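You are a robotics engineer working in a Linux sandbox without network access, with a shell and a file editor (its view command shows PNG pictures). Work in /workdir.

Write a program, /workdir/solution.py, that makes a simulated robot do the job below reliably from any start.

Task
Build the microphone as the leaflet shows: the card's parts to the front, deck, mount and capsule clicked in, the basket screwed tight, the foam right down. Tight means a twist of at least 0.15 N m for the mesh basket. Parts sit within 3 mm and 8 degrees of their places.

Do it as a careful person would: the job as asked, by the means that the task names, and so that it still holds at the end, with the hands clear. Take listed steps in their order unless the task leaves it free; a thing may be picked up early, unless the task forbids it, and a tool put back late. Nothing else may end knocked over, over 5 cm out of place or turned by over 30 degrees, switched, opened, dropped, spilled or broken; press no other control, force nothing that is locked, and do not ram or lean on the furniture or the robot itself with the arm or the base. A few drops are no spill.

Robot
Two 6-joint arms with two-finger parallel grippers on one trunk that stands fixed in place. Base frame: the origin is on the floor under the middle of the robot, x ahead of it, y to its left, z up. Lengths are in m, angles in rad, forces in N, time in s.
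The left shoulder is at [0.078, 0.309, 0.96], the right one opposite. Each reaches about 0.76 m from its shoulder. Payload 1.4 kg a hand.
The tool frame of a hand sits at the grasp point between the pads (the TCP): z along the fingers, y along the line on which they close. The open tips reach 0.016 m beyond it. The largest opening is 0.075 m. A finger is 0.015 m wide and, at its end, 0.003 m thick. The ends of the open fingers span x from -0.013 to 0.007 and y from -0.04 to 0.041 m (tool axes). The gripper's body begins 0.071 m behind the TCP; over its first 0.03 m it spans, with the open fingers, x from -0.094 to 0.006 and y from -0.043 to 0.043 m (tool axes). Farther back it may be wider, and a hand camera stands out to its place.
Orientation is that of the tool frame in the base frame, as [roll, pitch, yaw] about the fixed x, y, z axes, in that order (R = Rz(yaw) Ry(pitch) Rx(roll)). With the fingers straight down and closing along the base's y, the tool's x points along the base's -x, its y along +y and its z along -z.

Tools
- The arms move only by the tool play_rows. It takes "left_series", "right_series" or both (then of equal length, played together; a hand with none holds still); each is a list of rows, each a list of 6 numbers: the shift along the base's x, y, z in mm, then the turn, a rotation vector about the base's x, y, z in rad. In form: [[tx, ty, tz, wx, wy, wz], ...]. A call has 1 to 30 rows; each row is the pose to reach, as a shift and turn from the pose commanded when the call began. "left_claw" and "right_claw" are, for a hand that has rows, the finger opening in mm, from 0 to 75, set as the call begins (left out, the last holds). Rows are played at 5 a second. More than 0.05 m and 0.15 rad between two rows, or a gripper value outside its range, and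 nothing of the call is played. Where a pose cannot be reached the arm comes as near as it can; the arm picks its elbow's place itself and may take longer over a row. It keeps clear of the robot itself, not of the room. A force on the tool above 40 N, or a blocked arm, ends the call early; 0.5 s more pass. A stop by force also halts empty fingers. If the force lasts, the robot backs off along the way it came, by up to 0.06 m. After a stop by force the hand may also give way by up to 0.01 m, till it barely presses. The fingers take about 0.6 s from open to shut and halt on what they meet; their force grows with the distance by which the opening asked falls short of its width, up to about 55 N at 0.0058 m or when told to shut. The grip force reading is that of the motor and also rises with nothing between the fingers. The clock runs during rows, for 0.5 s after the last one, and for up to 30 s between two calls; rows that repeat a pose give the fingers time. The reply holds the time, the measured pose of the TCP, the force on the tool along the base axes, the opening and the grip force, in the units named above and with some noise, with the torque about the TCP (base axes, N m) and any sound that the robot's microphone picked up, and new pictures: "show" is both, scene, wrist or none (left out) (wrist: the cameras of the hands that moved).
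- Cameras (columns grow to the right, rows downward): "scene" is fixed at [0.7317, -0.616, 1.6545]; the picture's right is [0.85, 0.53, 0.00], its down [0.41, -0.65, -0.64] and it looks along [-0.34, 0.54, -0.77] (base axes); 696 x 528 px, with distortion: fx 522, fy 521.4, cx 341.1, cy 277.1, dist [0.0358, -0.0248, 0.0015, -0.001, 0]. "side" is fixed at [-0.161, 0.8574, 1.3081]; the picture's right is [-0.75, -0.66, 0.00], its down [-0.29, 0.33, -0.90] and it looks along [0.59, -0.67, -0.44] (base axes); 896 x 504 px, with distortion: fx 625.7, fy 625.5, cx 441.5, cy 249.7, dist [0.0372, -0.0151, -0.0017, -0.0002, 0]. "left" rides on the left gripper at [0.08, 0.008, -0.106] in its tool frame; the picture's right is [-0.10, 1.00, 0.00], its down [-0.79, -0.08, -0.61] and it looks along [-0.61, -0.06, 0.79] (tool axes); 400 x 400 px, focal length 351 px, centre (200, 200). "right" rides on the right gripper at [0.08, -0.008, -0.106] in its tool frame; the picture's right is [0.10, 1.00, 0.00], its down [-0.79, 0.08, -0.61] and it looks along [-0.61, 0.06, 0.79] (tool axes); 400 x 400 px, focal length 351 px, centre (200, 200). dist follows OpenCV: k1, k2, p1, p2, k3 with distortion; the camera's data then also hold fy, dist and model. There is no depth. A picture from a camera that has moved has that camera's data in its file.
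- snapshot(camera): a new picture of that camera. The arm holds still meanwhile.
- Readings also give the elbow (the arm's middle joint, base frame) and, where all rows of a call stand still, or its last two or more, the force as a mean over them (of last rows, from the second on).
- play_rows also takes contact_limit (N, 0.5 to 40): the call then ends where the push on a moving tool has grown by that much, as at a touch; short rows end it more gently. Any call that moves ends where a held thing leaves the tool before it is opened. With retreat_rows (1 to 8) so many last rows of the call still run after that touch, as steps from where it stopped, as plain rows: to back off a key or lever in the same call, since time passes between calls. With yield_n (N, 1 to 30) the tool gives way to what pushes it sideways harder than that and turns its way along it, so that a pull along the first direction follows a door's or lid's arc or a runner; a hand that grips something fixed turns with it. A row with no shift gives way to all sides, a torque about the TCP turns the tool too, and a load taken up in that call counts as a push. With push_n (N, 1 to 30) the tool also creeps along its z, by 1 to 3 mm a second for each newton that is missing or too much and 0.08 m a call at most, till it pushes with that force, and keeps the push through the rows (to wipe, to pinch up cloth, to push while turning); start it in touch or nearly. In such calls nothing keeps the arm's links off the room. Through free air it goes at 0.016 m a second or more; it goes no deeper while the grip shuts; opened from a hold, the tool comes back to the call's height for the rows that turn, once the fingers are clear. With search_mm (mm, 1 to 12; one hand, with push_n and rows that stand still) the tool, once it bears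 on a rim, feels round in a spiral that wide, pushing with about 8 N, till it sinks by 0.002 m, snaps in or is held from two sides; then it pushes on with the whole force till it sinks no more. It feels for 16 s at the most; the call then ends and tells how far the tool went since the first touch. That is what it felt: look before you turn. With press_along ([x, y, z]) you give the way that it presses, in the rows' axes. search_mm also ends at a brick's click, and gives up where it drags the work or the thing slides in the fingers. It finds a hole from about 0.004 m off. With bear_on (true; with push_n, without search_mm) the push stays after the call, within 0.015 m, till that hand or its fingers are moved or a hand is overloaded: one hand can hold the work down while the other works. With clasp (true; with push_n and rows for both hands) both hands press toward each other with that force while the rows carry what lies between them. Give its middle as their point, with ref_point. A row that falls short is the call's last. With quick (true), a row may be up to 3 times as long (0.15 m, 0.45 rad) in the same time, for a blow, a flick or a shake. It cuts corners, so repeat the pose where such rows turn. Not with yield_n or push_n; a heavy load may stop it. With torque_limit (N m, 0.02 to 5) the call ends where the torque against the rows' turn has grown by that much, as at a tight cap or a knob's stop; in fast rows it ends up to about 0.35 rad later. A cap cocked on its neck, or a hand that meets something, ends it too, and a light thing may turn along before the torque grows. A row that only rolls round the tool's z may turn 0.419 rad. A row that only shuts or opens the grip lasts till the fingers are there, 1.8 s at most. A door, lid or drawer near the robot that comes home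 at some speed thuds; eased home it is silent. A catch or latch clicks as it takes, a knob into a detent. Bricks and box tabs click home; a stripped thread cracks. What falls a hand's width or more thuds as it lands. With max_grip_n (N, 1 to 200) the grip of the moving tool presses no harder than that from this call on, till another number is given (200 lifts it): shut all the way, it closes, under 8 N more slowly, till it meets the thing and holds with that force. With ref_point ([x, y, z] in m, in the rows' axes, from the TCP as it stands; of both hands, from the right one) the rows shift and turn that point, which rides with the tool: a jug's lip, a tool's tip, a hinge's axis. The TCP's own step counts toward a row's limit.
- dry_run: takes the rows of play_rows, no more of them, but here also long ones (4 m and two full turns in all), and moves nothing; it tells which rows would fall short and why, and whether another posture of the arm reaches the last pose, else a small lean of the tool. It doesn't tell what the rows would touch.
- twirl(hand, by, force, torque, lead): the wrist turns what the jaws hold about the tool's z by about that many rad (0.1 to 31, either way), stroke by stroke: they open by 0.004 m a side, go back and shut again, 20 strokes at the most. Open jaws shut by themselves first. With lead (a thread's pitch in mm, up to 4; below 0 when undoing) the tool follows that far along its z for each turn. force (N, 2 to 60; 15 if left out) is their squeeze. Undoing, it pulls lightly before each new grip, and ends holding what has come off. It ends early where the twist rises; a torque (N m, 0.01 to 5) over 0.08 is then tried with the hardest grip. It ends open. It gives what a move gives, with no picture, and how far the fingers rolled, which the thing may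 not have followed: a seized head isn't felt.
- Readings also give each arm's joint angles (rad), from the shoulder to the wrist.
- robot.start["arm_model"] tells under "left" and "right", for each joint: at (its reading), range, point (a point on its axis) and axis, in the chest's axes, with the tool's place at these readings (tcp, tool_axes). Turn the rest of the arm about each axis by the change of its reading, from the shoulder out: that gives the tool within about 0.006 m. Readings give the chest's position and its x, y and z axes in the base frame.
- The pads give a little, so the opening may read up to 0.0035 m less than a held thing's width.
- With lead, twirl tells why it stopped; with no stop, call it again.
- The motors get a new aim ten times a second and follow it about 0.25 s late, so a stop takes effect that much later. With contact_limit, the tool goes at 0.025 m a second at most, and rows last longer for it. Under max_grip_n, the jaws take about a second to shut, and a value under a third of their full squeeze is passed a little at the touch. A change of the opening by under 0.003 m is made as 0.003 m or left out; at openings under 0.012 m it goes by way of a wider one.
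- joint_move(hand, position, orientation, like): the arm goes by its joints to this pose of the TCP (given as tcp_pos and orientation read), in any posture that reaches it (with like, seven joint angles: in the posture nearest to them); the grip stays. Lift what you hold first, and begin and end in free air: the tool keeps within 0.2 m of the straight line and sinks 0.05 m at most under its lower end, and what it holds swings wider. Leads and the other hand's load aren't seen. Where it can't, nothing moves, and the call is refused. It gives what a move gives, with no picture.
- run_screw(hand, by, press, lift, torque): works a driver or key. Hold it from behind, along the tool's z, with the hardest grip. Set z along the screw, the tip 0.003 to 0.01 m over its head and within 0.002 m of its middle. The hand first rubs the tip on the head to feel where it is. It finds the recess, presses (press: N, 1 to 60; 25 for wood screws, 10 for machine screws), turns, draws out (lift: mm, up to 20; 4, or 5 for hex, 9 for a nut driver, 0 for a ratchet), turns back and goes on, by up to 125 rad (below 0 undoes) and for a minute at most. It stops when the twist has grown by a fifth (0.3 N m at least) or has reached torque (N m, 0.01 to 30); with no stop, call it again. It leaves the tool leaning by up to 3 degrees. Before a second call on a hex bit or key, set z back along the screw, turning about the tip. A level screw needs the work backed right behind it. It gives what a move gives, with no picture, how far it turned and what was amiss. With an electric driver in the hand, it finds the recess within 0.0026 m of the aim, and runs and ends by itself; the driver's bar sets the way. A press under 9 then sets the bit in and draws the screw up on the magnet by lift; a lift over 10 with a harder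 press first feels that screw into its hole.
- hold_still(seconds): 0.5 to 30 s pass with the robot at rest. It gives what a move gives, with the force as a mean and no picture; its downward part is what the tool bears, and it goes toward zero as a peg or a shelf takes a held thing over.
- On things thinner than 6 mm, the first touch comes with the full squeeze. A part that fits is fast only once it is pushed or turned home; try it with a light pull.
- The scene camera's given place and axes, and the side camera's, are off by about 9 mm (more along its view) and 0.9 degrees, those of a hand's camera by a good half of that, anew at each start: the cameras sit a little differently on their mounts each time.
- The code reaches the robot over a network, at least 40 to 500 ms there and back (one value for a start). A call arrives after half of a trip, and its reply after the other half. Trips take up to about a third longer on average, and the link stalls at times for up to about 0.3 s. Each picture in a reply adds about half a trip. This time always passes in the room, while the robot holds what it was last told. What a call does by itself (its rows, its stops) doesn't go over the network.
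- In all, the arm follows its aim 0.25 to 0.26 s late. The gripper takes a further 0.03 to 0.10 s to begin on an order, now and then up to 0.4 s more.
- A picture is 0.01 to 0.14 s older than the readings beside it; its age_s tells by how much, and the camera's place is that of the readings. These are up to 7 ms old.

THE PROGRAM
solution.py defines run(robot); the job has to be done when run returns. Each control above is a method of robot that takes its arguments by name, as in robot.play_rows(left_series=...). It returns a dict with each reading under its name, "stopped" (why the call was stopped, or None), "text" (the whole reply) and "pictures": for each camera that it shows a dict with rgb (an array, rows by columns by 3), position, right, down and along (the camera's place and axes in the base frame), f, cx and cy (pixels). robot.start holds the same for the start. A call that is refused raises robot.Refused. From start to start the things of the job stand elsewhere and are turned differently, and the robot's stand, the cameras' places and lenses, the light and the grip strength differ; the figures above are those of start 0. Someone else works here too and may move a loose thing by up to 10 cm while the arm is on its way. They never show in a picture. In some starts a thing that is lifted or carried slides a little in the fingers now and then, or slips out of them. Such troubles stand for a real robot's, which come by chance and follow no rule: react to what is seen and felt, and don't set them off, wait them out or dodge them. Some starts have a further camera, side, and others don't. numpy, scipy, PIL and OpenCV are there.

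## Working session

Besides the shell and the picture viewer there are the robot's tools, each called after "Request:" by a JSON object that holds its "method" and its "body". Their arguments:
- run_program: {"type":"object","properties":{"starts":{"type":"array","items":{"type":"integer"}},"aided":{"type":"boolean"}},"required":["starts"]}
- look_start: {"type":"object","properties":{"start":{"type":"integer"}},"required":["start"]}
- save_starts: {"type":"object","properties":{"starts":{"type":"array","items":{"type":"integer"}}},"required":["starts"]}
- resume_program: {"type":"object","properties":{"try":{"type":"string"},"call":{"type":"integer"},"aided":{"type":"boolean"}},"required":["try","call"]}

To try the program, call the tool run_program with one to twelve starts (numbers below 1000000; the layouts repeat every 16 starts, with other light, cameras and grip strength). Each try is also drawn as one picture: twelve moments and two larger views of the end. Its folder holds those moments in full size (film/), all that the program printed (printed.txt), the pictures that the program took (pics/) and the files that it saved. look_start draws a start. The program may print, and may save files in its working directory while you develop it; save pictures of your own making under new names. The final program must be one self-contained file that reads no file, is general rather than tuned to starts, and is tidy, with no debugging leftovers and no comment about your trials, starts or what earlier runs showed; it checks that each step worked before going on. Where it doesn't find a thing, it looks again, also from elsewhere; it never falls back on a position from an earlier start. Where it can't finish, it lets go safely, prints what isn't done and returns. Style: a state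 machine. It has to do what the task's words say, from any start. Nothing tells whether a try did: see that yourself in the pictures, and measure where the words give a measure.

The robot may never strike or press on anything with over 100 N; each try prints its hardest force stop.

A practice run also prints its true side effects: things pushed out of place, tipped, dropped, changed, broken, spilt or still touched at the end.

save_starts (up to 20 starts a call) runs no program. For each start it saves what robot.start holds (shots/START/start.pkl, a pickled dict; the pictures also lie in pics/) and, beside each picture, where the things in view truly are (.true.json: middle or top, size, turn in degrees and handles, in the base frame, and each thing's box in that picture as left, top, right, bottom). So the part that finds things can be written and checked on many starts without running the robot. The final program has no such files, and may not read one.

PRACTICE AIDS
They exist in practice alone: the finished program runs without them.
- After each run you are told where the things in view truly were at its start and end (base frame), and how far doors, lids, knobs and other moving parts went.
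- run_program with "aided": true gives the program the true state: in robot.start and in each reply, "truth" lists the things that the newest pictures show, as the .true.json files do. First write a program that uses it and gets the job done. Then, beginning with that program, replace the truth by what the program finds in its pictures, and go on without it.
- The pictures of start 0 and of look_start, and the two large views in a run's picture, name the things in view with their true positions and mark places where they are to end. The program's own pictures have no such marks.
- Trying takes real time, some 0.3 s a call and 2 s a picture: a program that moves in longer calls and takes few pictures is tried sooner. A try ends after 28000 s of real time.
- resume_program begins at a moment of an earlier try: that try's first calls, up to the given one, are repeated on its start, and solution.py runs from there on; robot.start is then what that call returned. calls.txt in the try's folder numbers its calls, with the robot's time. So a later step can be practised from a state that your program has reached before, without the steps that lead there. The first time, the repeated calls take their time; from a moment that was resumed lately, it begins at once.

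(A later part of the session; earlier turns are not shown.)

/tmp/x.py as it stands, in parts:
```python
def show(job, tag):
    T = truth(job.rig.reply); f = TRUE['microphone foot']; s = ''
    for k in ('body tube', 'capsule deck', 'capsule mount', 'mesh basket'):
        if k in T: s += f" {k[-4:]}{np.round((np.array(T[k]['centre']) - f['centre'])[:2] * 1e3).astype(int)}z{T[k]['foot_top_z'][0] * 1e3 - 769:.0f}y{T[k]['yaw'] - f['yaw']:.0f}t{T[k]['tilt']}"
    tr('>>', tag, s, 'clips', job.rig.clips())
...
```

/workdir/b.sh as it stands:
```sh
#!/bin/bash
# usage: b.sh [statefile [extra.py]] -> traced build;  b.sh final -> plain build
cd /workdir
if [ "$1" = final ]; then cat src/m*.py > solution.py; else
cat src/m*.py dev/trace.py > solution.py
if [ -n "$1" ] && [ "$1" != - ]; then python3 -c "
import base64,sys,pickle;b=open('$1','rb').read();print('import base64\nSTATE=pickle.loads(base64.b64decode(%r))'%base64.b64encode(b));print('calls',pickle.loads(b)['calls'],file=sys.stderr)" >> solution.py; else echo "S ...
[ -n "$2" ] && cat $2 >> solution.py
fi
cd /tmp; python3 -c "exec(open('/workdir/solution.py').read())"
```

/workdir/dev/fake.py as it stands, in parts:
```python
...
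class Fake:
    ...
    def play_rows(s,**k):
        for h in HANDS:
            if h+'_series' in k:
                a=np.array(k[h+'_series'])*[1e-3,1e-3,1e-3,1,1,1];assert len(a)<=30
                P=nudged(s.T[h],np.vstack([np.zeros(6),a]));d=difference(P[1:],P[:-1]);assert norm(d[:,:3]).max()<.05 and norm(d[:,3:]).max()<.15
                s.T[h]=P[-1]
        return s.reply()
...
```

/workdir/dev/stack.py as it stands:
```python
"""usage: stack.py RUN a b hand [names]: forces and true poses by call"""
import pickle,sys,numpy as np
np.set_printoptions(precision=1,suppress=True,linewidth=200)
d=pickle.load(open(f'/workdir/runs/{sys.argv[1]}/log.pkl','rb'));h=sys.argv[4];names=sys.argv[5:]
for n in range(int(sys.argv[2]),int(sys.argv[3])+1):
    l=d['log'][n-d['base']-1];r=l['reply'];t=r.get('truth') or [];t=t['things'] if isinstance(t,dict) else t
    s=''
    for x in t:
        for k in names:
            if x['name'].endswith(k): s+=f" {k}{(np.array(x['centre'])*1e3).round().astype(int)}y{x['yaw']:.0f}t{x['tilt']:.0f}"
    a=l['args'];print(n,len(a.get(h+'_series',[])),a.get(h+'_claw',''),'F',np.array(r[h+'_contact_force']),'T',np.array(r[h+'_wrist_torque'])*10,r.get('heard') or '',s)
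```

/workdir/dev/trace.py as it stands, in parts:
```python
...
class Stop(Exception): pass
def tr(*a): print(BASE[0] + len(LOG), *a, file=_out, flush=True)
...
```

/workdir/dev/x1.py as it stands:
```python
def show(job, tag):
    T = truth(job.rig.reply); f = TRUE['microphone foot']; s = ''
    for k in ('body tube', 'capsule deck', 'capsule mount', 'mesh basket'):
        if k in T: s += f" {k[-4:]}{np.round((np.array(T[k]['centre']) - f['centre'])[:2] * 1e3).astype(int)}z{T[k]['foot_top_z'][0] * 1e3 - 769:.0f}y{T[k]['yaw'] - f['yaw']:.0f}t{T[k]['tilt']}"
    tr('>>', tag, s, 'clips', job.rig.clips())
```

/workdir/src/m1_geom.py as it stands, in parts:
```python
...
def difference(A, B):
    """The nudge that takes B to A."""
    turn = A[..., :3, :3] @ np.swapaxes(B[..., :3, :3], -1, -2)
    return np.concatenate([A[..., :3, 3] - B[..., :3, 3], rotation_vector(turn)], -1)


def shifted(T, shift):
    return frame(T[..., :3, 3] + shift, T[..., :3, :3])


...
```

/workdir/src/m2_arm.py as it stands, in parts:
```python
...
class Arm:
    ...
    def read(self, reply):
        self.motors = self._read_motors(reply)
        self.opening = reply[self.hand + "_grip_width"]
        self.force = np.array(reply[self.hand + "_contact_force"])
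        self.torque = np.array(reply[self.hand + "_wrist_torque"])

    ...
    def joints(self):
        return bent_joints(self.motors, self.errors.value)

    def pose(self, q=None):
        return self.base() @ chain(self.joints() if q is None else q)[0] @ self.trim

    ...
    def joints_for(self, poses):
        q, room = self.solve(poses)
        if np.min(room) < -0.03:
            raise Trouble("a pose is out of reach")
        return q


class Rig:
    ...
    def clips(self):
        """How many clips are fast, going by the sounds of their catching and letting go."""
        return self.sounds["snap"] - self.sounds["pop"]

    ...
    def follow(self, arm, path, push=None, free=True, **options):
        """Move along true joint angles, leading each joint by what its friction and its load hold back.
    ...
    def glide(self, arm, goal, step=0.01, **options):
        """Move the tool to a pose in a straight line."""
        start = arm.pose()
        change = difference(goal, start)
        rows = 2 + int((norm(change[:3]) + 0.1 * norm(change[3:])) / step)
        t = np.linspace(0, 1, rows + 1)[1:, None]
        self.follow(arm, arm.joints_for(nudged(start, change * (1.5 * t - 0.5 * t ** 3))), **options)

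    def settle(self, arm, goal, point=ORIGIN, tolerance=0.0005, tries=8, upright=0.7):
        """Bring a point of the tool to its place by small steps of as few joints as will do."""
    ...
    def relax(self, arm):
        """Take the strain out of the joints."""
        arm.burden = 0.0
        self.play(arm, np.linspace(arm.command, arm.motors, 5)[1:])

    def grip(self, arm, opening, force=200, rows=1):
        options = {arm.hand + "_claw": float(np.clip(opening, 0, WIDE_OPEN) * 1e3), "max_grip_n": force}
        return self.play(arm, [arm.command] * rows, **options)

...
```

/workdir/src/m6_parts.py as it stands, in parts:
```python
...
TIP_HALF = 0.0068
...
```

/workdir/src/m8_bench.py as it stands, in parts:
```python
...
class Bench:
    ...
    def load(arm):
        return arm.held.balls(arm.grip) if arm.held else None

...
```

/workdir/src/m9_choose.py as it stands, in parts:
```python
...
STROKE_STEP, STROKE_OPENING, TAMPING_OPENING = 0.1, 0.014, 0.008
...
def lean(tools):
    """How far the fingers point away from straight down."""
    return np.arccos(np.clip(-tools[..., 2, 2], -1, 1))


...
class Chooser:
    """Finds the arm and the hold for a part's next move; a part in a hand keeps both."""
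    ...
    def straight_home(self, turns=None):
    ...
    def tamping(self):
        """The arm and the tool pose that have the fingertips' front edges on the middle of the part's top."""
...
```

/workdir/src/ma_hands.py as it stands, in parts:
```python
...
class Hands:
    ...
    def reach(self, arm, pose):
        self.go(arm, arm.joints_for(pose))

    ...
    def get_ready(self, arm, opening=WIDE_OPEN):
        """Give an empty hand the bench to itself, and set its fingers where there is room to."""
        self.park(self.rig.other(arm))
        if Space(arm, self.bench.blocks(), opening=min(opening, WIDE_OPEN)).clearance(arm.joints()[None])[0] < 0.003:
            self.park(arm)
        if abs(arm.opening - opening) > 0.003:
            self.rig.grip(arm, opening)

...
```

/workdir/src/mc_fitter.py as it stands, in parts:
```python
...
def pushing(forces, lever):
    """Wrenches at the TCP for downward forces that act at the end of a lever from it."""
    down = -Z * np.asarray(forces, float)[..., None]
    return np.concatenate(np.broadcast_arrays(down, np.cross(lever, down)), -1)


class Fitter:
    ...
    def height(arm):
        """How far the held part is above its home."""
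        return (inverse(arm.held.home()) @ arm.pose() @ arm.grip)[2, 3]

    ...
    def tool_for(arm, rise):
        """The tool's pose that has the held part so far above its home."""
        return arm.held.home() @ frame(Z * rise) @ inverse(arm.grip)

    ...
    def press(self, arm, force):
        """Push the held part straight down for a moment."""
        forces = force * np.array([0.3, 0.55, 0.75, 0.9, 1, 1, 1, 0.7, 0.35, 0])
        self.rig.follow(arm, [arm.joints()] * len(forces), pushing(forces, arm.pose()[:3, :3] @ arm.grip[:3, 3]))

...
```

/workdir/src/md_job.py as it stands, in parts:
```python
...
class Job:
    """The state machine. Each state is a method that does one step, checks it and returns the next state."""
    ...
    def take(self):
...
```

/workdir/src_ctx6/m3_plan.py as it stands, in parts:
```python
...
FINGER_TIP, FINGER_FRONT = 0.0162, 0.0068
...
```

```bash
cd /workdir && cat > dev/x2.py <<'E'
def _exp(self):
    part, F, H = self.part, self.fitter, self.hands
    arm, tool = Chooser(self.bench, part).tamping(); tr('>> lean', np.degrees(lean(tool)), arm.hand)
    H.get_ready(arm, TAMPING_OPENING); H.reach(arm, shifted(tool, Z * 0.03))
    self.rig.glide(arm, shifted(tool, Z * 0.004)); self.rig.settle(arm, shifted(tool, Z * 0.003), Z * FINGER_TIP, 0.001)
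    self.rig.glide(arm, shifted(tool, -Z * 0.002), 0.002, free=False); show(self, 'on')
    for force in (6, 18, 22, 26, 30, 34):
        forces = force * np.array([0.3, 0.55, 0.75, 0.9, 1, 1, 1, 0.7, 0.35, 0])
        self.rig.follow(arm, [arm.joints()] * len(forces), pushing(forces, tool[:3, :3] @ [TIP_HALF, 0, FINGER_TIP])); show(self, f'press {force} {difference(arm.pose(), tool)[:3] * 1e3}')
        if self.rig.clips() == 3: break
    self.rig.relax(arm); self.rig.glide(arm, shifted(tool, Z * 0.02)); show(self, 'off')
    move = Chooser(self.bench, part).straight_home(part.turns[:1]); arm = move.arm
    H.take(part, move); show(self, 'taken')
    h = F.height(arm)
    for f in (1, 2, 3, 4, 6, 8, 10, 12):
        forces = -f * np.array([0.3, 0.55, 0.75, 0.9, 1, 1, 1, 0.7, 0.35, 0])
        n = self.rig.clips()
        self.rig.follow(arm, [arm.joints()] * len(forces), pushing(forces, arm.pose()[:3, :3] @ arm.grip[:3, 3])); show(self, f'pull {f} {F.height(arm) - h:.4f}')
        if self.rig.clips() < n or F.height(arm) - h > .002: break
    self.rig.relax(arm); self.rig.grip(arm, 0.055); show(self, 'open')
    raise Stop()
Job.push_home = _exp
E
cat dev/x1.py dev/x2.py > /tmp/x.py; ./b.sh runs/030_start4/c0382_push_home.state /tmp/x.py
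```

```text
calls 382
```

Request:
{"method": "resume_program", "body": {"try": "030_start4", "call": 382, "aided": true}}

```text
start 4: the program ran to its end; ended at 1064 s after 47 calls; force stops 1, the hardest at 40 N; side effects: none; picture: runs/033_start4/film.png
truly, at the start (base frame, m): microphone foot middle [0.388, -0.217, 0.833], turned 170.0 degrees; circuit card middle [0.352, -0.055, 0.802], turned -90.0 degrees; body tube middle [0.391, 0.142, 0.8], turned 70.0 degrees; foam hood middle [0.326, -0.394, 0.801], turned -76.0 degrees; capsule deck middle [0.444, 0.035, 0.78], turned -90.0 degrees; capsule mount middle [0.359, 0.035, 0.783], turned -90.0 degrees; microphone capsule middle [0.362, -0.349, 0.774], turned -178.0 degrees; mesh basket middle [0.446, -0.321, 0.804], turned -90.0 degrees; microphone kit board middle [0.402, -0.185, 0.779], turned -90.0 degrees; cassette deck dub button middle [0.595, -0.225, 0.826], slid to -0.0 (shut 0.0, open 0.002); cassette deck input knob middle [0.61, -0.295, 0.831], turned to 162.0 degrees (shut 0.0, open 270.0); cassette deck stop button middle [0.595, -0.185, 0.826], slid to -0.0 (shut 0.0, open 0.002); cassette deck forward button middle [0.595, -0.145, 0.826], slid to -0.0 (shut 0.0, open 0.002); disc writer write button middle [0.58, -0.437, 0.802], slid to -0.0 (shut 0.0, open 0.002); cassette deck play button middle [0.595, -0.105, 0.826], slid to -0.0 (shut 0.0, open 0.002); cassette deck power switch middle [0.609, 0.01, 0.835], turned to 0.0 degrees (shut 0.0, open 50.0)
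truly, at the end (base frame, m): microphone foot middle [0.369, -0.156, 0.833], turned -90.0 degrees; body tube middle [0.369, -0.156, 0.857], turned 87.0 degrees; foam hood middle [0.326, -0.394, 0.801], turned -76.0 degrees; capsule deck middle [0.368, -0.156, 0.903], turned -91.0 degrees; mesh basket middle [0.368, -0.156, 0.946], turned -27.0 degrees; microphone kit board middle [0.402, -0.185, 0.779], turned -90.0 degrees; microphone leaflet middle [0.409, 0.441, 0.893], turned -89.0 degrees; cassette deck forward button middle [0.595, -0.145, 0.826], slid to -0.0 (shut 0.0, open 0.002); cassette deck stop button middle [0.595, -0.185, 0.826], slid to -0.0 (shut 0.0, open 0.002); cassette deck play button middle [0.595, -0.105, 0.826], slid to -0.0 (shut 0.0, open 0.002); cassette deck dub button middle [0.595, -0.225, 0.826], slid to -0.0 (shut 0.0, open 0.002); cassette deck rewind button middle [0.595, -0.065, 0.826], slid to -0.0 (shut 0.0, open 0.002); cassette deck input knob middle [0.61, -0.295, 0.831], turned to 162.0 degrees (shut 0.0, open 270.0); cassette deck power switch middle [0.609, 0.01, 0.835], turned to 0.0 degrees (shut 0.0, open 50.0); cassette deck middle [0.665, -0.145, 0.794], turned -90.0 degrees; battery drawer middle [0.482, -0.175, 0.638], slid to 0.0 (shut 0.0, open 0.336)
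truly, parts that move: cassette deck dub button slides from 0 (shut) to 2 (open) mm: -0 at the start, -0 to -0 on the way, -0 at the end; cassette deck input knob turns from 0 (shut) to 270 (open) degrees: 162 at the start, 162 to 162 on the way, 162 at the end; cassette deck stop button slides from 0 (shut) to 2 (open) mm: -0 at the start, -0 to -0 on the way, -0 at the end; cassette deck forward button slides from 0 (shut) to 2 (open) mm: -0 at the start, -0 to -0 on the way, -0 at the end; disc writer write button slides from 0 (shut) to 2 (open) mm: -0 at the start, -0 to -0 on the way, -0 at the end; cassette deck play button slides from 0 (shut) to 2 (open) mm: -0 at the start, -0 to -0 on the way, -0 at the end; cassette deck power switch turns from 0 (shut) to 50 (open) degrees: 0 at the start, 0 to 0 on the way, 0 at the end; cassette deck rewind button slides from 0 (shut) to 2 (open) mm: -0 at the start, -0 to -0 on the way, -0 at the end
push_home: a move ended early (stopped in row 7 (right hand): the force on the tool passed its limit at 40 N (the readings are from after the stop); the commanded pose is now the measured one)
```

```bash
cd /workdir && grep ">>\|HEARD\|TROUB\|Error" runs/033_start4/trace.txt
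```

```text
382 >> lean 24.439939728462715 right
386 >> on  tube[0 0]z48y177t0 deck[0 0]z123y-6t0 sket[1 0]z142y59t0 clips 2
387 >> press 6 [ 0.5 -0.3  0.3]  tube[0 0]z48y177t0 deck[1 0]z123y-6t0 sket[1 0]z142y59t0 clips 2
388 >> press 18 [ 0.7 -0.3  0.2]  tube[0 0]z48y177t0 deck[1 0]z123y-6t0 sket[1 0]z142y59t0 clips 2
389 >> press 22 [ 0.8 -0.2  0.2]  tube[0 0]z48y177t0 deck[1 0]z123y-6t0 sket[1 0]z142y59t0 clips 2
391 TROUBLE a move ended early (stopped in row 7 (right hand): the force on the tool passed its limit at 40 N (the readings are from after the stop); the commanded pose is now the measured one)
396 >> lean 24.432161985686182 right
401 >> on  tube[0 0]z48y177t0 deck[1 0]z122y-6t0 sket[1 0]z141y59t0 clips 2
402 >> press 6 [-0.5  0.2  0.3]  tube[0 0]z48y177t0 deck[1 0]z122y-6t0 sket[1 0]z141y59t0 clips 2
403 >> press 18 [-0.3  0.4  0.3]  tube[0 0]z48y177t0 deck[1 0]z122y-6t0 sket[1 0]z141y59t0 clips 2
404 >> press 22 [-0.2  0.5  0. ]  tube[0 0]z48y177t0 deck[1 0]z122y-6t0 sket[1 0]z141y59t0 clips 2
405 >> press 26 [-0.   0.4  0. ]  tube[0 0]z48y177t0 deck[1 0]z122y-6t0 sket[1 0]z141y59t0 clips 2
406 >> press 30 [0.  0.4 0.1]  tube[0 0]z48y177t0 deck[1 0]z122y-6t0 sket[1 0]z141y59t0 clips 2
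407 >> press 34 [0.1 0.3 0. ]  tube[-1  0]z48y177t0 deck[0 0]z122y-6t0 sket[0 0]z141y59t0 clips 2
409 >> off  tube[-1  0]z48y177t0 deck[0 0]z122y-6t0 sket[0 0]z141y59t0 clips 2
421 >> taken  tube[-1  0]z48y177t0 deck[0 0]z122y-6t0 sket[0 0]z141y59t0 clips 2
422 >> pull 1 0.0001  tube[-1  0]z48y177t0 deck[0 0]z122y-6t0 sket[0 0]z141y59t0 clips 2
423 >> pull 2 0.0001  tube[-1  0]z48y177t0 deck[0 0]z122y-6t0 sket[0 0]z141y59t0 clips 2
424 >> pull 3 0.0001  tube[-1  0]z48y177t0 deck[0 0]z122y-6t0 sket[0 0]z141y59t0 clips 2
425 >> pull 4 0.0002  tube[-1  0]z48y177t0 deck[0 0]z122y-6t0 sket[0 0]z141y59t0 clips 2
426 >> pull 6 0.0003  tube[-1  0]z48y177t0 deck[1 0]z122y-6t0 sket[1 0]z141y59t0 clips 2
427 >> pull 8 0.0048  tube[0 0]z48y177t1 deck[3 1]z127y-6t2 sket[4 2]z146y59t2 clips 2
429 >> open  tube[0 0]z48y177t0 deck[-1  0]z123y-1t0 sket[-1  0]z142y63t0 clips 2
```

```bash
cd /workdir && python3 - <<'E'
import pickle
d=pickle.load(open('/workdir/runs/033_start4/log.pkl','rb'))
for n in (389,390,391,427,429):
    r=d['log'][n-d['base']-1]['reply'];print(n,[l for l in r['text'].split('\n') if not l.startswith(('left','chest','right_j','right_e','right_o','right j'))], r.get('heard'))
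E
python3 dev/stack.py 033_start4 420 429 right tube deck basket foot| cut -c1-220
```

```text
389 ['clock: 969.7', 'right_tcp_pos: [0.3742, -0.1662, 0.993]', 'right_contact_force: [-0.6, -0.1, 1.4]', 'right_mean force: [-1.4, -0.44, 0.91]', 'right_wrist_torque: [0.03, -0.03, -0.02]', 'right_grip_width: 0.0088', 'right_gripper_force: 0.0'] None
390 ['clock: 971.7', 'right_tcp_pos: [0.3736, -0.166, 0.9912]', 'right_contact_force: [-2.3, -2.0, 3.2]', 'right_wrist_torque: [0.03, -0.09, -0.01]', 'right_grip_width: 0.0088', 'right_gripper_force: 0.1', 'stops so far: 1, the hardest at 40 N', 'stopped in row 7 (right hand): the force on the tool passed its limit at 40 N (the readings are from after the stop); the commanded pose is now the measured one'] None
391 ['clock: 972.6', 'right_tcp_pos: [0.3738, -0.1657, 0.9916]', 'right_contact_force: [-0.6, -0.1, 2.7]', 'right_wrist_torque: [-0.02, 0.03, -0.01]', 'right_grip_width: 0.0088', 'right_gripper_force: 0.1', 'stops so far: 1, the hardest at 40 N'] None
427 ['clock: 1061.3', 'right_tcp_pos: [0.3739, -0.1646, 0.9648]', 'right_contact_force: [1.7, 1.1, 0.8]', 'right_mean force: [1.55, 0.25, 0.92]', 'right_wrist_torque: [0.06, -0.06, -0.01]', 'right_grip_width: 0.045', 'right_gripper_force: 12.8', 'stops so far: 1, the hardest at 40 N'] None
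429 ['clock: 1063.8', 'right_tcp_pos: [0.3739, -0.1649, 0.9647]', 'right_contact_force: [0.3, 0.5, 0.4]', 'right_mean force: [0.08, 0.03, -0.47]', 'right_wrist_torque: [0.02, -0.01, 0.03]', 'right_grip_width: 0.0551', 'right_gripper_force: 0.1', 'stops so far: 1, the hardest at 40 N'] None
420 4  F [1.6 0.4 1.4] T [-0.1  0.2  0.2]   foot[ 369 -156  833]y-90t0 tube[ 368 -156  857]y87t0 deck[ 369 -156  902]y-96t0 basket[ 369 -156  945]y-31t0 deck[ 665 -145  794]y-90t0
421 1 0.0 F [0.2 0.6 0.5] T [-0.1  0.   0. ]   foot[ 369 -156  833]y-90t0 tube[ 368 -156  857]y87t0 deck[ 369 -156  902]y-96t0 basket[ 369 -156  945]y-31t0 deck[ 665 -145  794]y-90t0
422 13  F [-0.2 -0.6  0.2] T [-0.3  0.2 -0.2]   foot[ 369 -156  833]y-90t0 tube[ 368 -156  857]y87t0 deck[ 369 -156  902]y-96t0 basket[ 369 -156  945]y-31t0 deck[ 665 -145  794]y-90t0
423 13  F [0.6 0.2 0.2] T [ 0.  -0.2  0. ]   foot[ 369 -156  833]y-90t0 tube[ 368 -156  857]y87t0 deck[ 369 -156  902]y-96t0 basket[ 369 -156  945]y-31t0 deck[ 665 -145  794]y-90t0
424 13  F [ 1.  -0.4  0.3] T [ 0.1 -0.2  0.1]   foot[ 369 -156  833]y-90t0 tube[ 368 -156  857]y87t0 deck[ 369 -156  902]y-96t0 basket[ 369 -156  945]y-31t0 deck[ 665 -145  794]y-90t0
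425 13  F [ 0.4  0.2 -0.8] T [ 0.1  0.  -0.1]   foot[ 369 -156  833]y-90t0 tube[ 368 -156  857]y87t0 deck[ 369 -156  902]y-96t0 basket[ 369 -156  945]y-31t0 deck[ 665 -145  794]y-90t0
426 13  F [ 0.8  0.1 -0.1] T [ 0.1 -0.1 -0.3]   foot[ 369 -156  833]y-90t0 tube[ 368 -156  857]y87t0 deck[ 370 -156  902]y-96t0 basket[ 370 -156  945]y-31t0 deck[ 665 -145  794]y-90t0
427 13  F [1.7 1.1 0.8] T [ 0.6 -0.6 -0.1]   foot[ 369 -156  833]y-90t0 tube[ 369 -156  857]y87t1 deck[ 372 -155  907]y-96t2 basket[ 373 -154  950]y-31t2 deck[ 665 -145  794]y-90t0
428 4  F [ 0.5  0.  -1. ] T [ 0.5 -0.4  0. ]   foot[ 369 -156  833]y-90t0 tube[ 369 -156  857]y87t1 deck[ 372 -155  907]y-96t2 basket[ 373 -154  950]y-31t2 deck[ 665 -145  794]y-90t0
429 1 55.0 F [0.3 0.5 0.4] T [ 0.2 -0.1  0.3]   foot[ 369 -156  833]y-90t0 tube[ 369 -156  857]y87t0 deck[ 368 -156  903]y-91t0 basket[ 368 -156  946]y-27t0 deck[ 665 -145  794]y-90t0
```

```bash
cd /workdir && ls runs/030_start4/c04[56]*; python3 dev/stack.py 030_start4 468 480 right tube "capsule deck" | cut -c1-220;  cat > dev/x2.py <<'E'
def _exp(self):
    part, F, H = self.part, self.fitter, self.hands
    arm, tool = Chooser(self.bench, part).tamping(); tr('>> lean', np.degrees(lean(tool)), arm.hand)
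    H.get_ready(arm, TAMPING_OPENING); H.reach(arm, shifted(tool, Z * 0.03))
    self.rig.glide(arm, shifted(tool, Z * 0.004)); self.rig.settle(arm, shifted(tool, Z * 0.003), Z * FINGER_TIP, 0.001)
    self.rig.glide(arm, shifted(tool, -Z * 0.002), 0.002, free=False); show(self, 'on')
    for force in (6, 22, 25, 28, 31):
        forces = force * np.array([0.3, 0.55, 0.75, 0.9, 1, 1, 1, 0.7, 0.35, 0])
        try: self.rig.follow(arm, [arm.joints()] * len(forces), pushing(forces, tool[:3, :3] @ [TIP_HALF, 0, FINGER_TIP]))
        except Trouble: pass
        show(self, f'press {force} {difference(arm.pose(), tool)[:3] * 1e3}')
        if self.rig.clips() == 3: break
    self.rig.relax(arm); self.rig.glide(arm, shifted(tool, Z * 0.02)); show(self, 'off')
    if self.rig.clips() < 3: raise Stop()
    move = Chooser(self.bench, part).straight_home(part.turns[:1]); arm = move.arm
    H.take(part, move); show(self, 'taken')
    h = F.height(arm)
    for f in (4, 6, 8, 10, 12, 14, 16):
        forces = -f * np.array([0.3, 0.55, 0.75, 0.9, 1, 1, 1, 0.7, 0.35, 0])
        n = self.rig.clips()
        self.rig.follow(arm, [arm.joints()] * len(forces), pushing(forces, arm.pose()[:3, :3] @ arm.grip[:3, 3])); show(self, f'pull {f} {F.height(arm) - h:.4f}')
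        if self.rig.clips() < n or F.height(arm) - h > .002: break
    self.rig.relax(arm); self.rig.grip(arm, 0.055); show(self, 'open')
    raise Stop()
Job.push_home = _exp
E
cat dev/x1.py dev/x2.py > /tmp/x.py; ./b.sh runs/030_start4/c04[56]?_push_home.state /tmp/x.py
```

```text
runs/030_start4/c0456_check.state
runs/030_start4/c0459_push_home.state
468 4  F [ 0.8  1.1 -0.1] T [-0.1  0.5  0.5]   tube[ 368 -156  857]y90t0 capsule deck[ 369 -156  903]y-90t0
469 4  F [-1.5 -0.8 -1.7] T [-0.1 -0.1  0. ]   tube[ 368 -156  857]y90t0 capsule deck[ 369 -156  903]y-90t0
470 4  F [-0.3  0.3 -0.2] T [ 0.  -0.7  0.2]   tube[ 368 -156  857]y90t0 capsule deck[ 369 -156  903]y-90t0
471 4  F [-0.7 -0.1 -1.4] T [ 0.4 -0.9 -0.1]   tube[ 368 -156  857]y90t0 capsule deck[ 369 -156  903]y-90t0
472 4  F [-0.2  1.1 -1.2] T [ 0.1 -0.2  0.1]   tube[ 368 -156  857]y90t0 capsule deck[ 369 -156  903]y-90t0
473 4  F [1.2 2.1 0.2] T [ 0.  -0.2  0.3]   tube[ 368 -156  857]y90t0 capsule deck[ 369 -156  903]y-90t0
474 1 0.0 F [0.8 0.2 0.9] T [ 0.5 -0.3  0.1]   tube[ 368 -156  857]y90t0 capsule deck[ 368 -156  904]y-90t1
475 13  F [-0.4 -0.1 -0.1] T [ 0.5 -0.3 -0.1]   tube[ 368 -156  857]y90t0 capsule deck[ 368 -156  903]y-90t1
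476 1 0.0 F [-0.1 -0.2 -0.7] T [-0.2  0.   0. ]   tube[ 368 -156  857]y90t0 capsule deck[ 368 -156  904]y-90t1
477 15  F [ 0.  -0.1  0.9] T [-0.3  0.2  0. ]   tube[ 368 -156  857]y90t0 capsule deck[ 369 -156  903]y-90t1
478 1 0.0 F [ 0.8 -0.3  0.4] T [ 0.3 -0.2  0. ]   tube[ 368 -156  857]y90t0 capsule deck[ 369 -156  903]y-90t1
479 17  F [-0.1 -1.1  0.9] T [0.7 0.1 0.4]   tube[ 368 -156  857]y90t0 capsule deck[ 368 -156  902]y-89t0
480 7  F [-2.4 -0.6  2.1] T [0.5 1.8 0.6]   tube[ 369 -156  857]y90t0 capsule deck[ 370 -156  902]y-89t0calls 459
```

Request:
{"method": "resume_program", "body": {"try": "030_start4", "call": 459, "aided": true}}

```text
start 4: the program ran to its end; ended at 1147 s after 12 calls; force stops 0; side effects: none; picture: runs/034_start4/film.png
truly, at the start (base frame, m): microphone foot middle [0.388, -0.217, 0.833], turned 170.0 degrees; circuit card middle [0.352, -0.055, 0.802], turned -90.0 degrees; body tube middle [0.391, 0.142, 0.8], turned 70.0 degrees; foam hood middle [0.326, -0.394, 0.801], turned -76.0 degrees; capsule deck middle [0.444, 0.035, 0.78], turned -90.0 degrees; capsule mount middle [0.359, 0.035, 0.783], turned -90.0 degrees; microphone capsule middle [0.362, -0.349, 0.774], turned -178.0 degrees; mesh basket middle [0.446, -0.321, 0.804], turned -90.0 degrees; microphone kit board middle [0.402, -0.185, 0.779], turned -90.0 degrees; cassette deck dub button middle [0.595, -0.225, 0.826], slid to -0.0 (shut 0.0, open 0.002); cassette deck input knob middle [0.61, -0.295, 0.831], turned to 162.0 degrees (shut 0.0, open 270.0); cassette deck stop button middle [0.595, -0.185, 0.826], slid to -0.0 (shut 0.0, open 0.002); cassette deck forward button middle [0.595, -0.145, 0.826], slid to -0.0 (shut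 0.0, open 0.002); disc writer write button middle [0.58, -0.437, 0.802], slid to -0.0 (shut 0.0, open 0.002); cassette deck play button middle [0.595, -0.105, 0.826], slid to -0.0 (shut 0.0, open 0.002); cassette deck power switch middle [0.609, 0.01, 0.835], turned to 0.0 degrees (shut 0.0, open 50.0)
truly, at the end (base frame, m): microphone foot middle [0.369, -0.156, 0.833], turned -90.0 degrees; body tube middle [0.368, -0.156, 0.857], turned 89.0 degrees; foam hood middle [0.326, -0.394, 0.801], turned -76.0 degrees; capsule deck middle [0.369, -0.156, 0.902], turned -90.0 degrees; mesh basket middle [0.369, -0.156, 0.945], turned -26.0 degrees; microphone leaflet middle [0.409, 0.441, 0.893], turned -89.0 degrees; microphone kit board middle [0.402, -0.185, 0.779], turned -90.0 degrees; cassette deck forward button middle [0.595, -0.145, 0.826], slid to -0.0 (shut 0.0, open 0.002); cassette deck stop button middle [0.595, -0.185, 0.826], slid to -0.0 (shut 0.0, open 0.002); cassette deck play button middle [0.595, -0.105, 0.826], slid to -0.0 (shut 0.0, open 0.002); cassette deck dub button middle [0.595, -0.225, 0.826], slid to -0.0 (shut 0.0, open 0.002); cassette deck rewind button middle [0.595, -0.065, 0.826], slid to -0.0 (shut 0.0, open 0.002); cassette deck input knob middle [0.61, -0.295, 0.831], turned to 162.0 degrees (shut 0.0, open 270.0); cassette deck power switch middle [0.609, 0.01, 0.835], turned to 0.0 degrees (shut 0.0, open 50.0); cassette deck middle [0.665, -0.145, 0.794], turned -90.0 degrees; battery drawer middle [0.482, -0.175, 0.638], slid to 0.0 (shut 0.0, open 0.336)
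truly, parts that move: cassette deck dub button slides from 0 (shut) to 2 (open) mm: -0 at the start, -0 to -0 on the way, -0 at the end; cassette deck input knob turns from 0 (shut) to 270 (open) degrees: 162 at the start, 162 to 162 on the way, 162 at the end; cassette deck stop button slides from 0 (shut) to 2 (open) mm: -0 at the start, -0 to -0 on the way, -0 at the end; cassette deck forward button slides from 0 (shut) to 2 (open) mm: -0 at the start, -0 to -0 on the way, -0 at the end; disc writer write button slides from 0 (shut) to 2 (open) mm: -0 at the start, -0 to -0 on the way, -0 at the end; cassette deck play button slides from 0 (shut) to 2 (open) mm: -0 at the start, -0 to -0 on the way, -0 at the end; cassette deck power switch turns from 0 (shut) to 50 (open) degrees: 0 at the start, 0 to 0 on the way, 0 at the end; cassette deck rewind button slides from 0 (shut) to 2 (open) mm: -0 at the start, -0 to -0 on the way, -0 at the end
```

```bash
cd /workdir && grep ">>\|HEARD\|TROUB\|Error\|STOP" runs/034_start4/trace.txt | cut -c1-150
```

```text
459 >> lean 24.34118741334289 right
464 >> on  tube[-1  0]z48y180t0 deck[0 0]z123y0t0 sket[0 0]z142y64t0 clips 2
465 >> press 6 [-0.  -0.1  0.6]  tube[-1  0]z48y180t0 deck[0 0]z123y0t0 sket[0 0]z142y64t0 clips 2
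466 >> press 22 [0.2 0.  0.5]  tube[-1  0]z48y180t0 deck[0 0]z123y0t0 sket[0 0]z142y64t0 clips 2
467 >> press 25 [-0.1 -0.2 -0.6]  tube[-1  0]z48y179t0 deck[0 0]z122y0t0 sket[0 0]z141y64t0 clips 2
468 >> press 28 [-0.  -0.3 -0.7]  tube[-1  0]z48y179t0 deck[0 0]z122y0t0 sket[0 0]z141y64t0 clips 2
469 >> press 31 [-0.   0.1 -0.6]  tube[-1  0]z48y179t0 deck[0 0]z122y0t0 sket[0 0]z141y64t0 clips 2
471 >> off  tube[-1  0]z48y179t0 deck[0 0]z122y0t0 sket[0 0]z141y64t0 clips 2
```

```bash
cd /workdir && python3 - <<'E'
s=open('dev/x2.py').read()
s=s.replace("for force in (6, 22, 25, 28, 31):","for force in (6, 26):").replace("    if self.rig.clips() < 3: raise Stop()\n","")
s=s.replace("for f in (4, 6, 8, 10, 12, 14, 16):","for f in (0, 1, 2, 3, 4, 6, 8, 10, 12):")
s=s.replace("self.rig.follow(arm, [arm.joints()] * len(forces), pushing(forces, arm.pose()[:3, :3] @ arm.grip[:3, 3]))","self.rig.follow(arm, [arm.joints_for(shifted(arm.pose(), Z * 0.002))] * len(forces), pushing(forces, arm.pose()[:3, :3] @ arm.grip[:3, 3]))")
s=s.replace("F.height(arm) - h > .002","F.height(arm) - h > .003")
s=s.replace("""show(self, 'open')
    raise Stop()""","""show(self, 'open')
    self.rig.grip(arm, 0, 14); arm.burden = 1.0; self.rig.glide(arm, F.tool_for(arm, h + .0105), 0.001, free=False); show(self, f'up {F.height(arm) - h:.4f}')
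    arm.burden = 0.0; self.rig.glide(arm, F.tool_for(arm, h), 0.001, free=False); show(self, f'down {F.height(arm) - h:.4f}')
    for f in (6, 24, 28):
        self.rig.grip(arm, 0, 55); F.press(arm, f); show(self, f'press {f}')
    self.rig.relax(arm); self.rig.grip(arm, 0.055); show(self, 'open')
    raise Stop()""")
open('dev/x2.py','w').write(s)
E
cat dev/x1.py dev/x2.py > /tmp/x.py; ./b.sh runs/030_start4/c0459_push_home.state /tmp/x.py
```

```text
calls 459
```

Request:
{"method": "resume_program", "body": {"try": "030_start4", "call": 459, "aided": true}}

```text
start 4: the program ran to its end; ended at 1198 s after 36 calls; force stops 0; side effects: none; picture: runs/035_start4/film.png
truly, at the start (base frame, m): microphone foot middle [0.388, -0.217, 0.833], turned 170.0 degrees; circuit card middle [0.352, -0.055, 0.802], turned -90.0 degrees; body tube middle [0.391, 0.142, 0.8], turned 70.0 degrees; foam hood middle [0.326, -0.394, 0.801], turned -76.0 degrees; capsule deck middle [0.444, 0.035, 0.78], turned -90.0 degrees; capsule mount middle [0.359, 0.035, 0.783], turned -90.0 degrees; microphone capsule middle [0.362, -0.349, 0.774], turned -178.0 degrees; mesh basket middle [0.446, -0.321, 0.804], turned -90.0 degrees; microphone kit board middle [0.402, -0.185, 0.779], turned -90.0 degrees; cassette deck dub button middle [0.595, -0.225, 0.826], slid to -0.0 (shut 0.0, open 0.002); cassette deck input knob middle [0.61, -0.295, 0.831], turned to 162.0 degrees (shut 0.0, open 270.0); cassette deck stop button middle [0.595, -0.185, 0.826], slid to -0.0 (shut 0.0, open 0.002); cassette deck forward button middle [0.595, -0.145, 0.826], slid to -0.0 (shut 0.0, open 0.002); disc writer write button middle [0.58, -0.437, 0.802], slid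 to -0.0 (shut 0.0, open 0.002); cassette deck play button middle [0.595, -0.105, 0.826], slid to -0.0 (shut 0.0, open 0.002); cassette deck power switch middle [0.609, 0.01, 0.835], turned to 0.0 degrees (shut 0.0, open 50.0)
truly, at the end (base frame, m): microphone foot middle [0.369, -0.156, 0.833], turned -90.0 degrees; body tube middle [0.369, -0.156, 0.857], turned 89.0 degrees; foam hood middle [0.326, -0.394, 0.801], turned -76.0 degrees; capsule deck middle [0.369, -0.156, 0.902], turned -89.0 degrees; mesh basket middle [0.369, -0.156, 0.945], turned -24.0 degrees; microphone kit board middle [0.402, -0.185, 0.779], turned -90.0 degrees; microphone leaflet middle [0.409, 0.441, 0.893], turned -89.0 degrees; cassette deck forward button middle [0.595, -0.145, 0.826], slid to -0.0 (shut 0.0, open 0.002); cassette deck stop button middle [0.595, -0.185, 0.826], slid to -0.0 (shut 0.0, open 0.002); cassette deck play button middle [0.595, -0.105, 0.826], slid to -0.0 (shut 0.0, open 0.002); cassette deck dub button middle [0.595, -0.225, 0.826], slid to -0.0 (shut 0.0, open 0.002); cassette deck rewind button middle [0.595, -0.065, 0.826], slid to -0.0 (shut 0.0, open 0.002); cassette deck input knob middle [0.61, -0.295, 0.831], turned to 162.0 degrees (shut 0.0, open 270.0); cassette deck power switch middle [0.609, 0.01, 0.835], turned to 0.0 degrees (shut 0.0, open 50.0); cassette deck middle [0.665, -0.145, 0.794], turned -90.0 degrees; battery drawer middle [0.482, -0.175, 0.638], slid to 0.0 (shut 0.0, open 0.336)
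truly, parts that move: cassette deck dub button slides from 0 (shut) to 2 (open) mm: -0 at the start, -0 to -0 on the way, -0 at the end; cassette deck input knob turns from 0 (shut) to 270 (open) degrees: 162 at the start, 162 to 162 on the way, 162 at the end; cassette deck stop button slides from 0 (shut) to 2 (open) mm: -0 at the start, -0 to -0 on the way, -0 at the end; cassette deck forward button slides from 0 (shut) to 2 (open) mm: -0 at the start, -0 to -0 on the way, -0 at the end; disc writer write button slides from 0 (shut) to 2 (open) mm: -0 at the start, -0 to -0 on the way, -0 at the end; cassette deck play button slides from 0 (shut) to 2 (open) mm: -0 at the start, -0 to -0 on the way, -0 at the end; cassette deck power switch turns from 0 (shut) to 50 (open) degrees: 0 at the start, 0 to 0 on the way, 0 at the end; cassette deck rewind button slides from 0 (shut) to 2 (open) mm: -0 at the start, -0 to -0 on the way, -0 at the end
```

```bash
cd /workdir && grep ">>\|HEARD\|TROUB\|Error\|STOP" runs/035_start4/trace.txt | cut -c1-150
```

```text
459 >> lean 24.34118741334289 right
464 >> on  tube[-1  0]z48y180t0 deck[0 0]z123y0t0 sket[0 0]z142y64t0 clips 2
465 >> press 6 [ 0.1 -0.1  0.6]  tube[-1  0]z48y180t0 deck[0 0]z123y0t0 sket[0 0]z142y64t0 clips 2
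466 >> press 26 [ 0.1 -0.5 -1. ]  tube[-1  0]z48y180t0 deck[0 0]z122y0t0 sket[0 0]z141y64t0 clips 2
468 >> off  tube[-1  0]z48y180t0 deck[0 0]z122y0t0 sket[0 0]z141y64t0 clips 2
476 >> taken  tube[-1  0]z48y180t0 deck[0 0]z122y0t0 sket[-1  0]z141y64t0 clips 2
477 >> pull 0 0.0001  tube[-1  0]z48y180t0 deck[-1  0]z122y0t0 sket[-1  0]z141y64t0 clips 2
478 >> pull 1 0.0000  tube[-1  0]z48y180t0 deck[-2  0]z122y0t0 sket[-1  0]z141y64t0 clips 2
479 >> pull 2 0.0001  tube[-1  0]z48y180t0 deck[-2  0]z122y0t0 sket[-2  0]z141y64t0 clips 2
480 >> pull 3 0.0004  tube[-1  0]z48y180t0 deck[-3 -1]z122y0t0 sket[-2 -1]z141y64t0 clips 2
481 >> pull 4 0.0026  tube[-1  0]z48y180t0 deck[-1  0]z124y0t1 sket[-1  0]z144y64t1 clips 2
482 >> pull 6 0.0036  tube[-1  0]z48y180t0 deck[-1  0]z125y0t1 sket[-1  0]z144y64t1 clips 2
484 >> open  tube[-1  0]z48y180t0 deck[0 0]z123y0t0 sket[0 0]z142y64t0 clips 2
486 >> up 0.0095  tube[-1  0]z48y180t0 deck[0 0]z129y1t1 sket[0 0]z148y65t1 clips 2
487 >> down 0.0034  tube[-1  0]z48y179t0 deck[0 0]z123y1t1 sket[1 1]z142y66t1 clips 2
489 >> press 6  tube[-1  0]z48y179t0 deck[0 0]z123y1t1 sket[1 1]z142y66t1 clips 2
491 >> press 24  tube[-1  0]z48y179t0 deck[0 0]z123y1t1 sket[1 1]z142y66t1 clips 2
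493 >> press 28  tube[0 0]z48y179t0 deck[0 1]z122y1t0 sket[0 1]z141y66t0 clips 2
495 >> open  tube[0 0]z48y179t0 deck[0 0]z122y1t0 sket[0 0]z141y66t0 clips 2
```

```bash
cd /workdir && python3 - <<'E'
import pickle,numpy as np,glob
def go(f,a,z):
    d=pickle.load(open(f'/workdir/runs/{f}/log.pkl','rb'));L=d['log'];b=d.get('base',0);print(f);last=None
    for n,l in enumerate(L):
        if a<=b+n+1<=z:
            t=l['reply'].get('truth') or [];t=t['things'] if isinstance(t,dict) else t
            T={x['name']:x for x in t};s=''
            for k in ('body tube','capsule deck','capsule mount','microphone capsule','mesh basket'):
                if k in T and T[k]['centre'][2]>.85: s+=f" {k[-4:]} "+'/'.join(f'{v*1e3-769:.0f}' for v in (T[k]['foot_top_z'][0],T[k]['centre'][2],T[k]['foot_top_z'][1]))
            if s!=last or l['reply'].get('heard'): print('  ',b+n+1,s,l['reply'].get('heard') or '')
            last=s
go('030_start4',209,213);go('030_start4',350,358);go('034_start4',464,472);go('025_start11',421,428);go('025_start11',452,456)
E
```

```text
030_start4
   209  tube 48/88/128 deck 123/134/146 
   211  tube 48/88/128 deck 123/135/146 
   212  tube 48/88/128 deck 122/133/144 snap
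030_start4
   350  tube 48/88/128 deck 122/133/144 ount 132/147/161 sule 153/175/196 sket 151/187/223 
   351  tube 48/88/128 deck 122/133/144 ount 132/147/161 sule 153/175/196 sket 148/184/220 
   352  tube 48/88/128 deck 122/133/144 ount 132/147/161 sule 153/175/196 sket 150/186/221 
   354  tube 48/88/128 deck 122/133/144 ount 132/147/161 sule 153/175/196 sket 141/176/211 pop
034_start4
   464  tube 48/88/128 deck 123/134/145 sket 142/177/213 
   465  tube 48/88/128 deck 123/134/145 sket 142/177/212 
   466  tube 48/88/128 deck 123/134/145 sket 142/177/213 
   467  tube 48/88/128 deck 122/133/144 sket 141/176/211 
025_start11
   421  tube 48/88/128 deck 122/133/144 ount 132/147/161 sule 153/175/196 sket 150/186/222 
   423  tube 48/88/128 deck 122/133/144 ount 132/147/161 sule 153/175/196 sket 141/176/211 pop
   424  tube 48/88/128 deck 122/133/145 ount 132/147/161 sule 153/175/196 sket 141/176/212 
   425  tube 48/88/128 deck 122/133/144 ount 132/147/161 sule 153/175/196 sket 141/176/212 
   427  tube 48/88/128 deck 122/133/144 ount 132/147/161 sule 153/175/196 sket 141/176/211 snap
025_start11
   452  tube 48/88/128 deck 122/133/144 ount 132/147/161 sule 153/175/196 sket 141/176/211 
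   453  tube 48/88/128 deck 122/133/144 ount 132/147/161 sule 153/175/196 sket 141/176/211 pop
   455  tube 48/88/128 deck 122/133/144 ount 132/147/161 sule 153/175/196 sket 141/176/211 snap
```

```bash
cd /workdir && cat > solution.py <<'E'
import numpy as np
def run(robot):
    def show(tag, r):
        t = r['truth']; t = t['things'] if isinstance(t, dict) else t
        T = {x['name']: x for x in t}
        print(tag, r.get('heard'), r['stopped'], [(k[-4:], [round(v * 1e3) for v in T[k]['centre']], T[k]['yaw'], T[k]['tilt']) for k in ('capsule deck', 'mesh basket')])
    Z = [[0.] * 6]
    show('wait', robot.play_rows(right_series=Z * 10))
    show('open', robot.play_rows(right_series=Z, right_claw=55., max_grip_n=200))
    show('wait', robot.play_rows(right_series=Z * 5))
    show('shut', robot.play_rows(right_series=Z, right_claw=0., max_grip_n=14))
    for z in (3, 3, 3, 3, 3, 3):
        r = robot.play_rows(right_series=[[0, 0, z, 0, 0, 0]] * 3); show(f"up F{r['right_contact_force'][2]}", r)
        if r.get('heard'): break
E
```

```text
(no output)
```

Request:
{"method": "resume_program", "body": {"try": "030_start4", "call": 354, "aided": true}}

```text
start 4: the program ran to its end; ended at 901 s after 10 calls; force stops 0; side effects: mic basket is still touched; picture: runs/036_start4/film.png
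truly, at the start (base frame, m): microphone foot middle [0.388, -0.217, 0.833], turned 170.0 degrees; circuit card middle [0.352, -0.055, 0.802], turned -90.0 degrees; body tube middle [0.391, 0.142, 0.8], turned 70.0 degrees; foam hood middle [0.326, -0.394, 0.801], turned -76.0 degrees; capsule deck middle [0.444, 0.035, 0.78], turned -90.0 degrees; capsule mount middle [0.359, 0.035, 0.783], turned -90.0 degrees; microphone capsule middle [0.362, -0.349, 0.774], turned -178.0 degrees; mesh basket middle [0.446, -0.321, 0.804], turned -90.0 degrees; microphone kit board middle [0.402, -0.185, 0.779], turned -90.0 degrees; cassette deck dub button middle [0.595, -0.225, 0.826], slid to -0.0 (shut 0.0, open 0.002); cassette deck input knob middle [0.61, -0.295, 0.831], turned to 162.0 degrees (shut 0.0, open 270.0); cassette deck stop button middle [0.595, -0.185, 0.826], slid to -0.0 (shut 0.0, open 0.002); cassette deck forward button middle [0.595, -0.145, 0.826], slid to -0.0 (shut 0.0, open 0.002); disc writer write button middle [0.58, -0.437, 0.802], slid to -0.0 (shut 0.0, open 0.002); cassette deck play button middle [0.595, -0.105, 0.826], slid to -0.0 (shut 0.0, open 0.002); cassette deck power switch middle [0.609, 0.01, 0.835], turned to 0.0 degrees (shut 0.0, open 50.0)
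truly, at the end (base frame, m): microphone foot middle [0.368, -0.156, 0.833], turned -90.0 degrees; circuit card middle [0.362, -0.156, 0.856], turned -89.0 degrees; body tube middle [0.368, -0.156, 0.857], turned 87.0 degrees; foam hood middle [0.326, -0.394, 0.801], turned -76.0 degrees; capsule deck middle [0.368, -0.156, 0.902], turned -95.0 degrees; capsule mount middle [0.368, -0.156, 0.916], turned -93.0 degrees; microphone capsule middle [0.368, -0.156, 0.944], turned 87.0 degrees; mesh basket middle [0.365, -0.157, 0.953], turned -30.0 degrees; microphone kit board middle [0.402, -0.185, 0.779], turned -90.0 degrees; cassette deck forward button middle [0.595, -0.145, 0.826], slid to -0.0 (shut 0.0, open 0.002); cassette deck stop button middle [0.595, -0.185, 0.826], slid to -0.0 (shut 0.0, open 0.002); cassette deck play button middle [0.595, -0.105, 0.826], slid to -0.0 (shut 0.0, open 0.002); cassette deck dub button middle [0.595, -0.225, 0.826], slid to -0.0 (shut 0.0, open 0.002); cassette deck rewind button middle [0.595, -0.065, 0.826], slid to -0.0 (shut 0.0, open 0.002); cassette deck input knob middle [0.61, -0.295, 0.831], turned to 162.0 degrees (shut 0.0, open 270.0); cassette deck power switch middle [0.609, 0.01, 0.835], turned to 0.0 degrees (shut 0.0, open 50.0)
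truly, parts that move: cassette deck dub button slides from 0 (shut) to 2 (open) mm: -0 at the start, -0 to -0 on the way, -0 at the end; cassette deck input knob turns from 0 (shut) to 270 (open) degrees: 162 at the start, 162 to 162 on the way, 162 at the end; cassette deck stop button slides from 0 (shut) to 2 (open) mm: -0 at the start, -0 to -0 on the way, -0 at the end; cassette deck forward button slides from 0 (shut) to 2 (open) mm: -0 at the start, -0 to -0 on the way, -0 at the end; disc writer write button slides from 0 (shut) to 2 (open) mm: -0 at the start, -0 to -0 on the way, -0 at the end; cassette deck play button slides from 0 (shut) to 2 (open) mm: -0 at the start, -0 to -0 on the way, -0 at the end; cassette deck power switch turns from 0 (shut) to 50 (open) degrees: 0 at the start, 0 to 0 on the way, 0 at the end; cassette deck rewind button slides from 0 (shut) to 2 (open) mm: -0 at the start, -0 to -0 on the way, -0 at the end
wait None None [('deck', [368, -156, 902], -95.0, 0), ('sket', [368, -156, 945], -30.0, 0)]
open snap None [('deck', [368, -156, 902], -95.0, 0), ('sket', [368, -156, 945], -30.0, 0)]
wait None None [('deck', [368, -156, 902], -95.0, 0), ('sket', [368, -156, 945], -30.0, 0)]
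shut None None [('deck', [368, -156, 902], -95.0, 0), ('sket', [368, -156, 945], -30.0, 0)]
up F-2.5 None None [('deck', [368, -156, 902], -95.0, 0), ('sket', [368, -156, 945], -30.0, 0)]
up F-5.0 None None [('deck', [368, -156, 902], -95.0, 0), ('sket', [368, -156, 945], -30.0, 0)]
up F-3.6 None None [('deck', [368, -156, 902], -95.0, 0), ('sket', [368, -156, 947], -30.0, 0)]
up F-3.4 None None [('deck', [368, -156, 902], -95.0, 0), ('sket', [366, -157, 948], -30.0, 1)]
up F-5.3 None None [('deck', [368, -156, 902], -95.0, 0), ('sket', [365, -157, 950], -30.0, 1)]
up F-4.8 None None [('deck', [368, -156, 902], -95.0, 0), ('sket', [365, -157, 953], -30.0, 1)]
```

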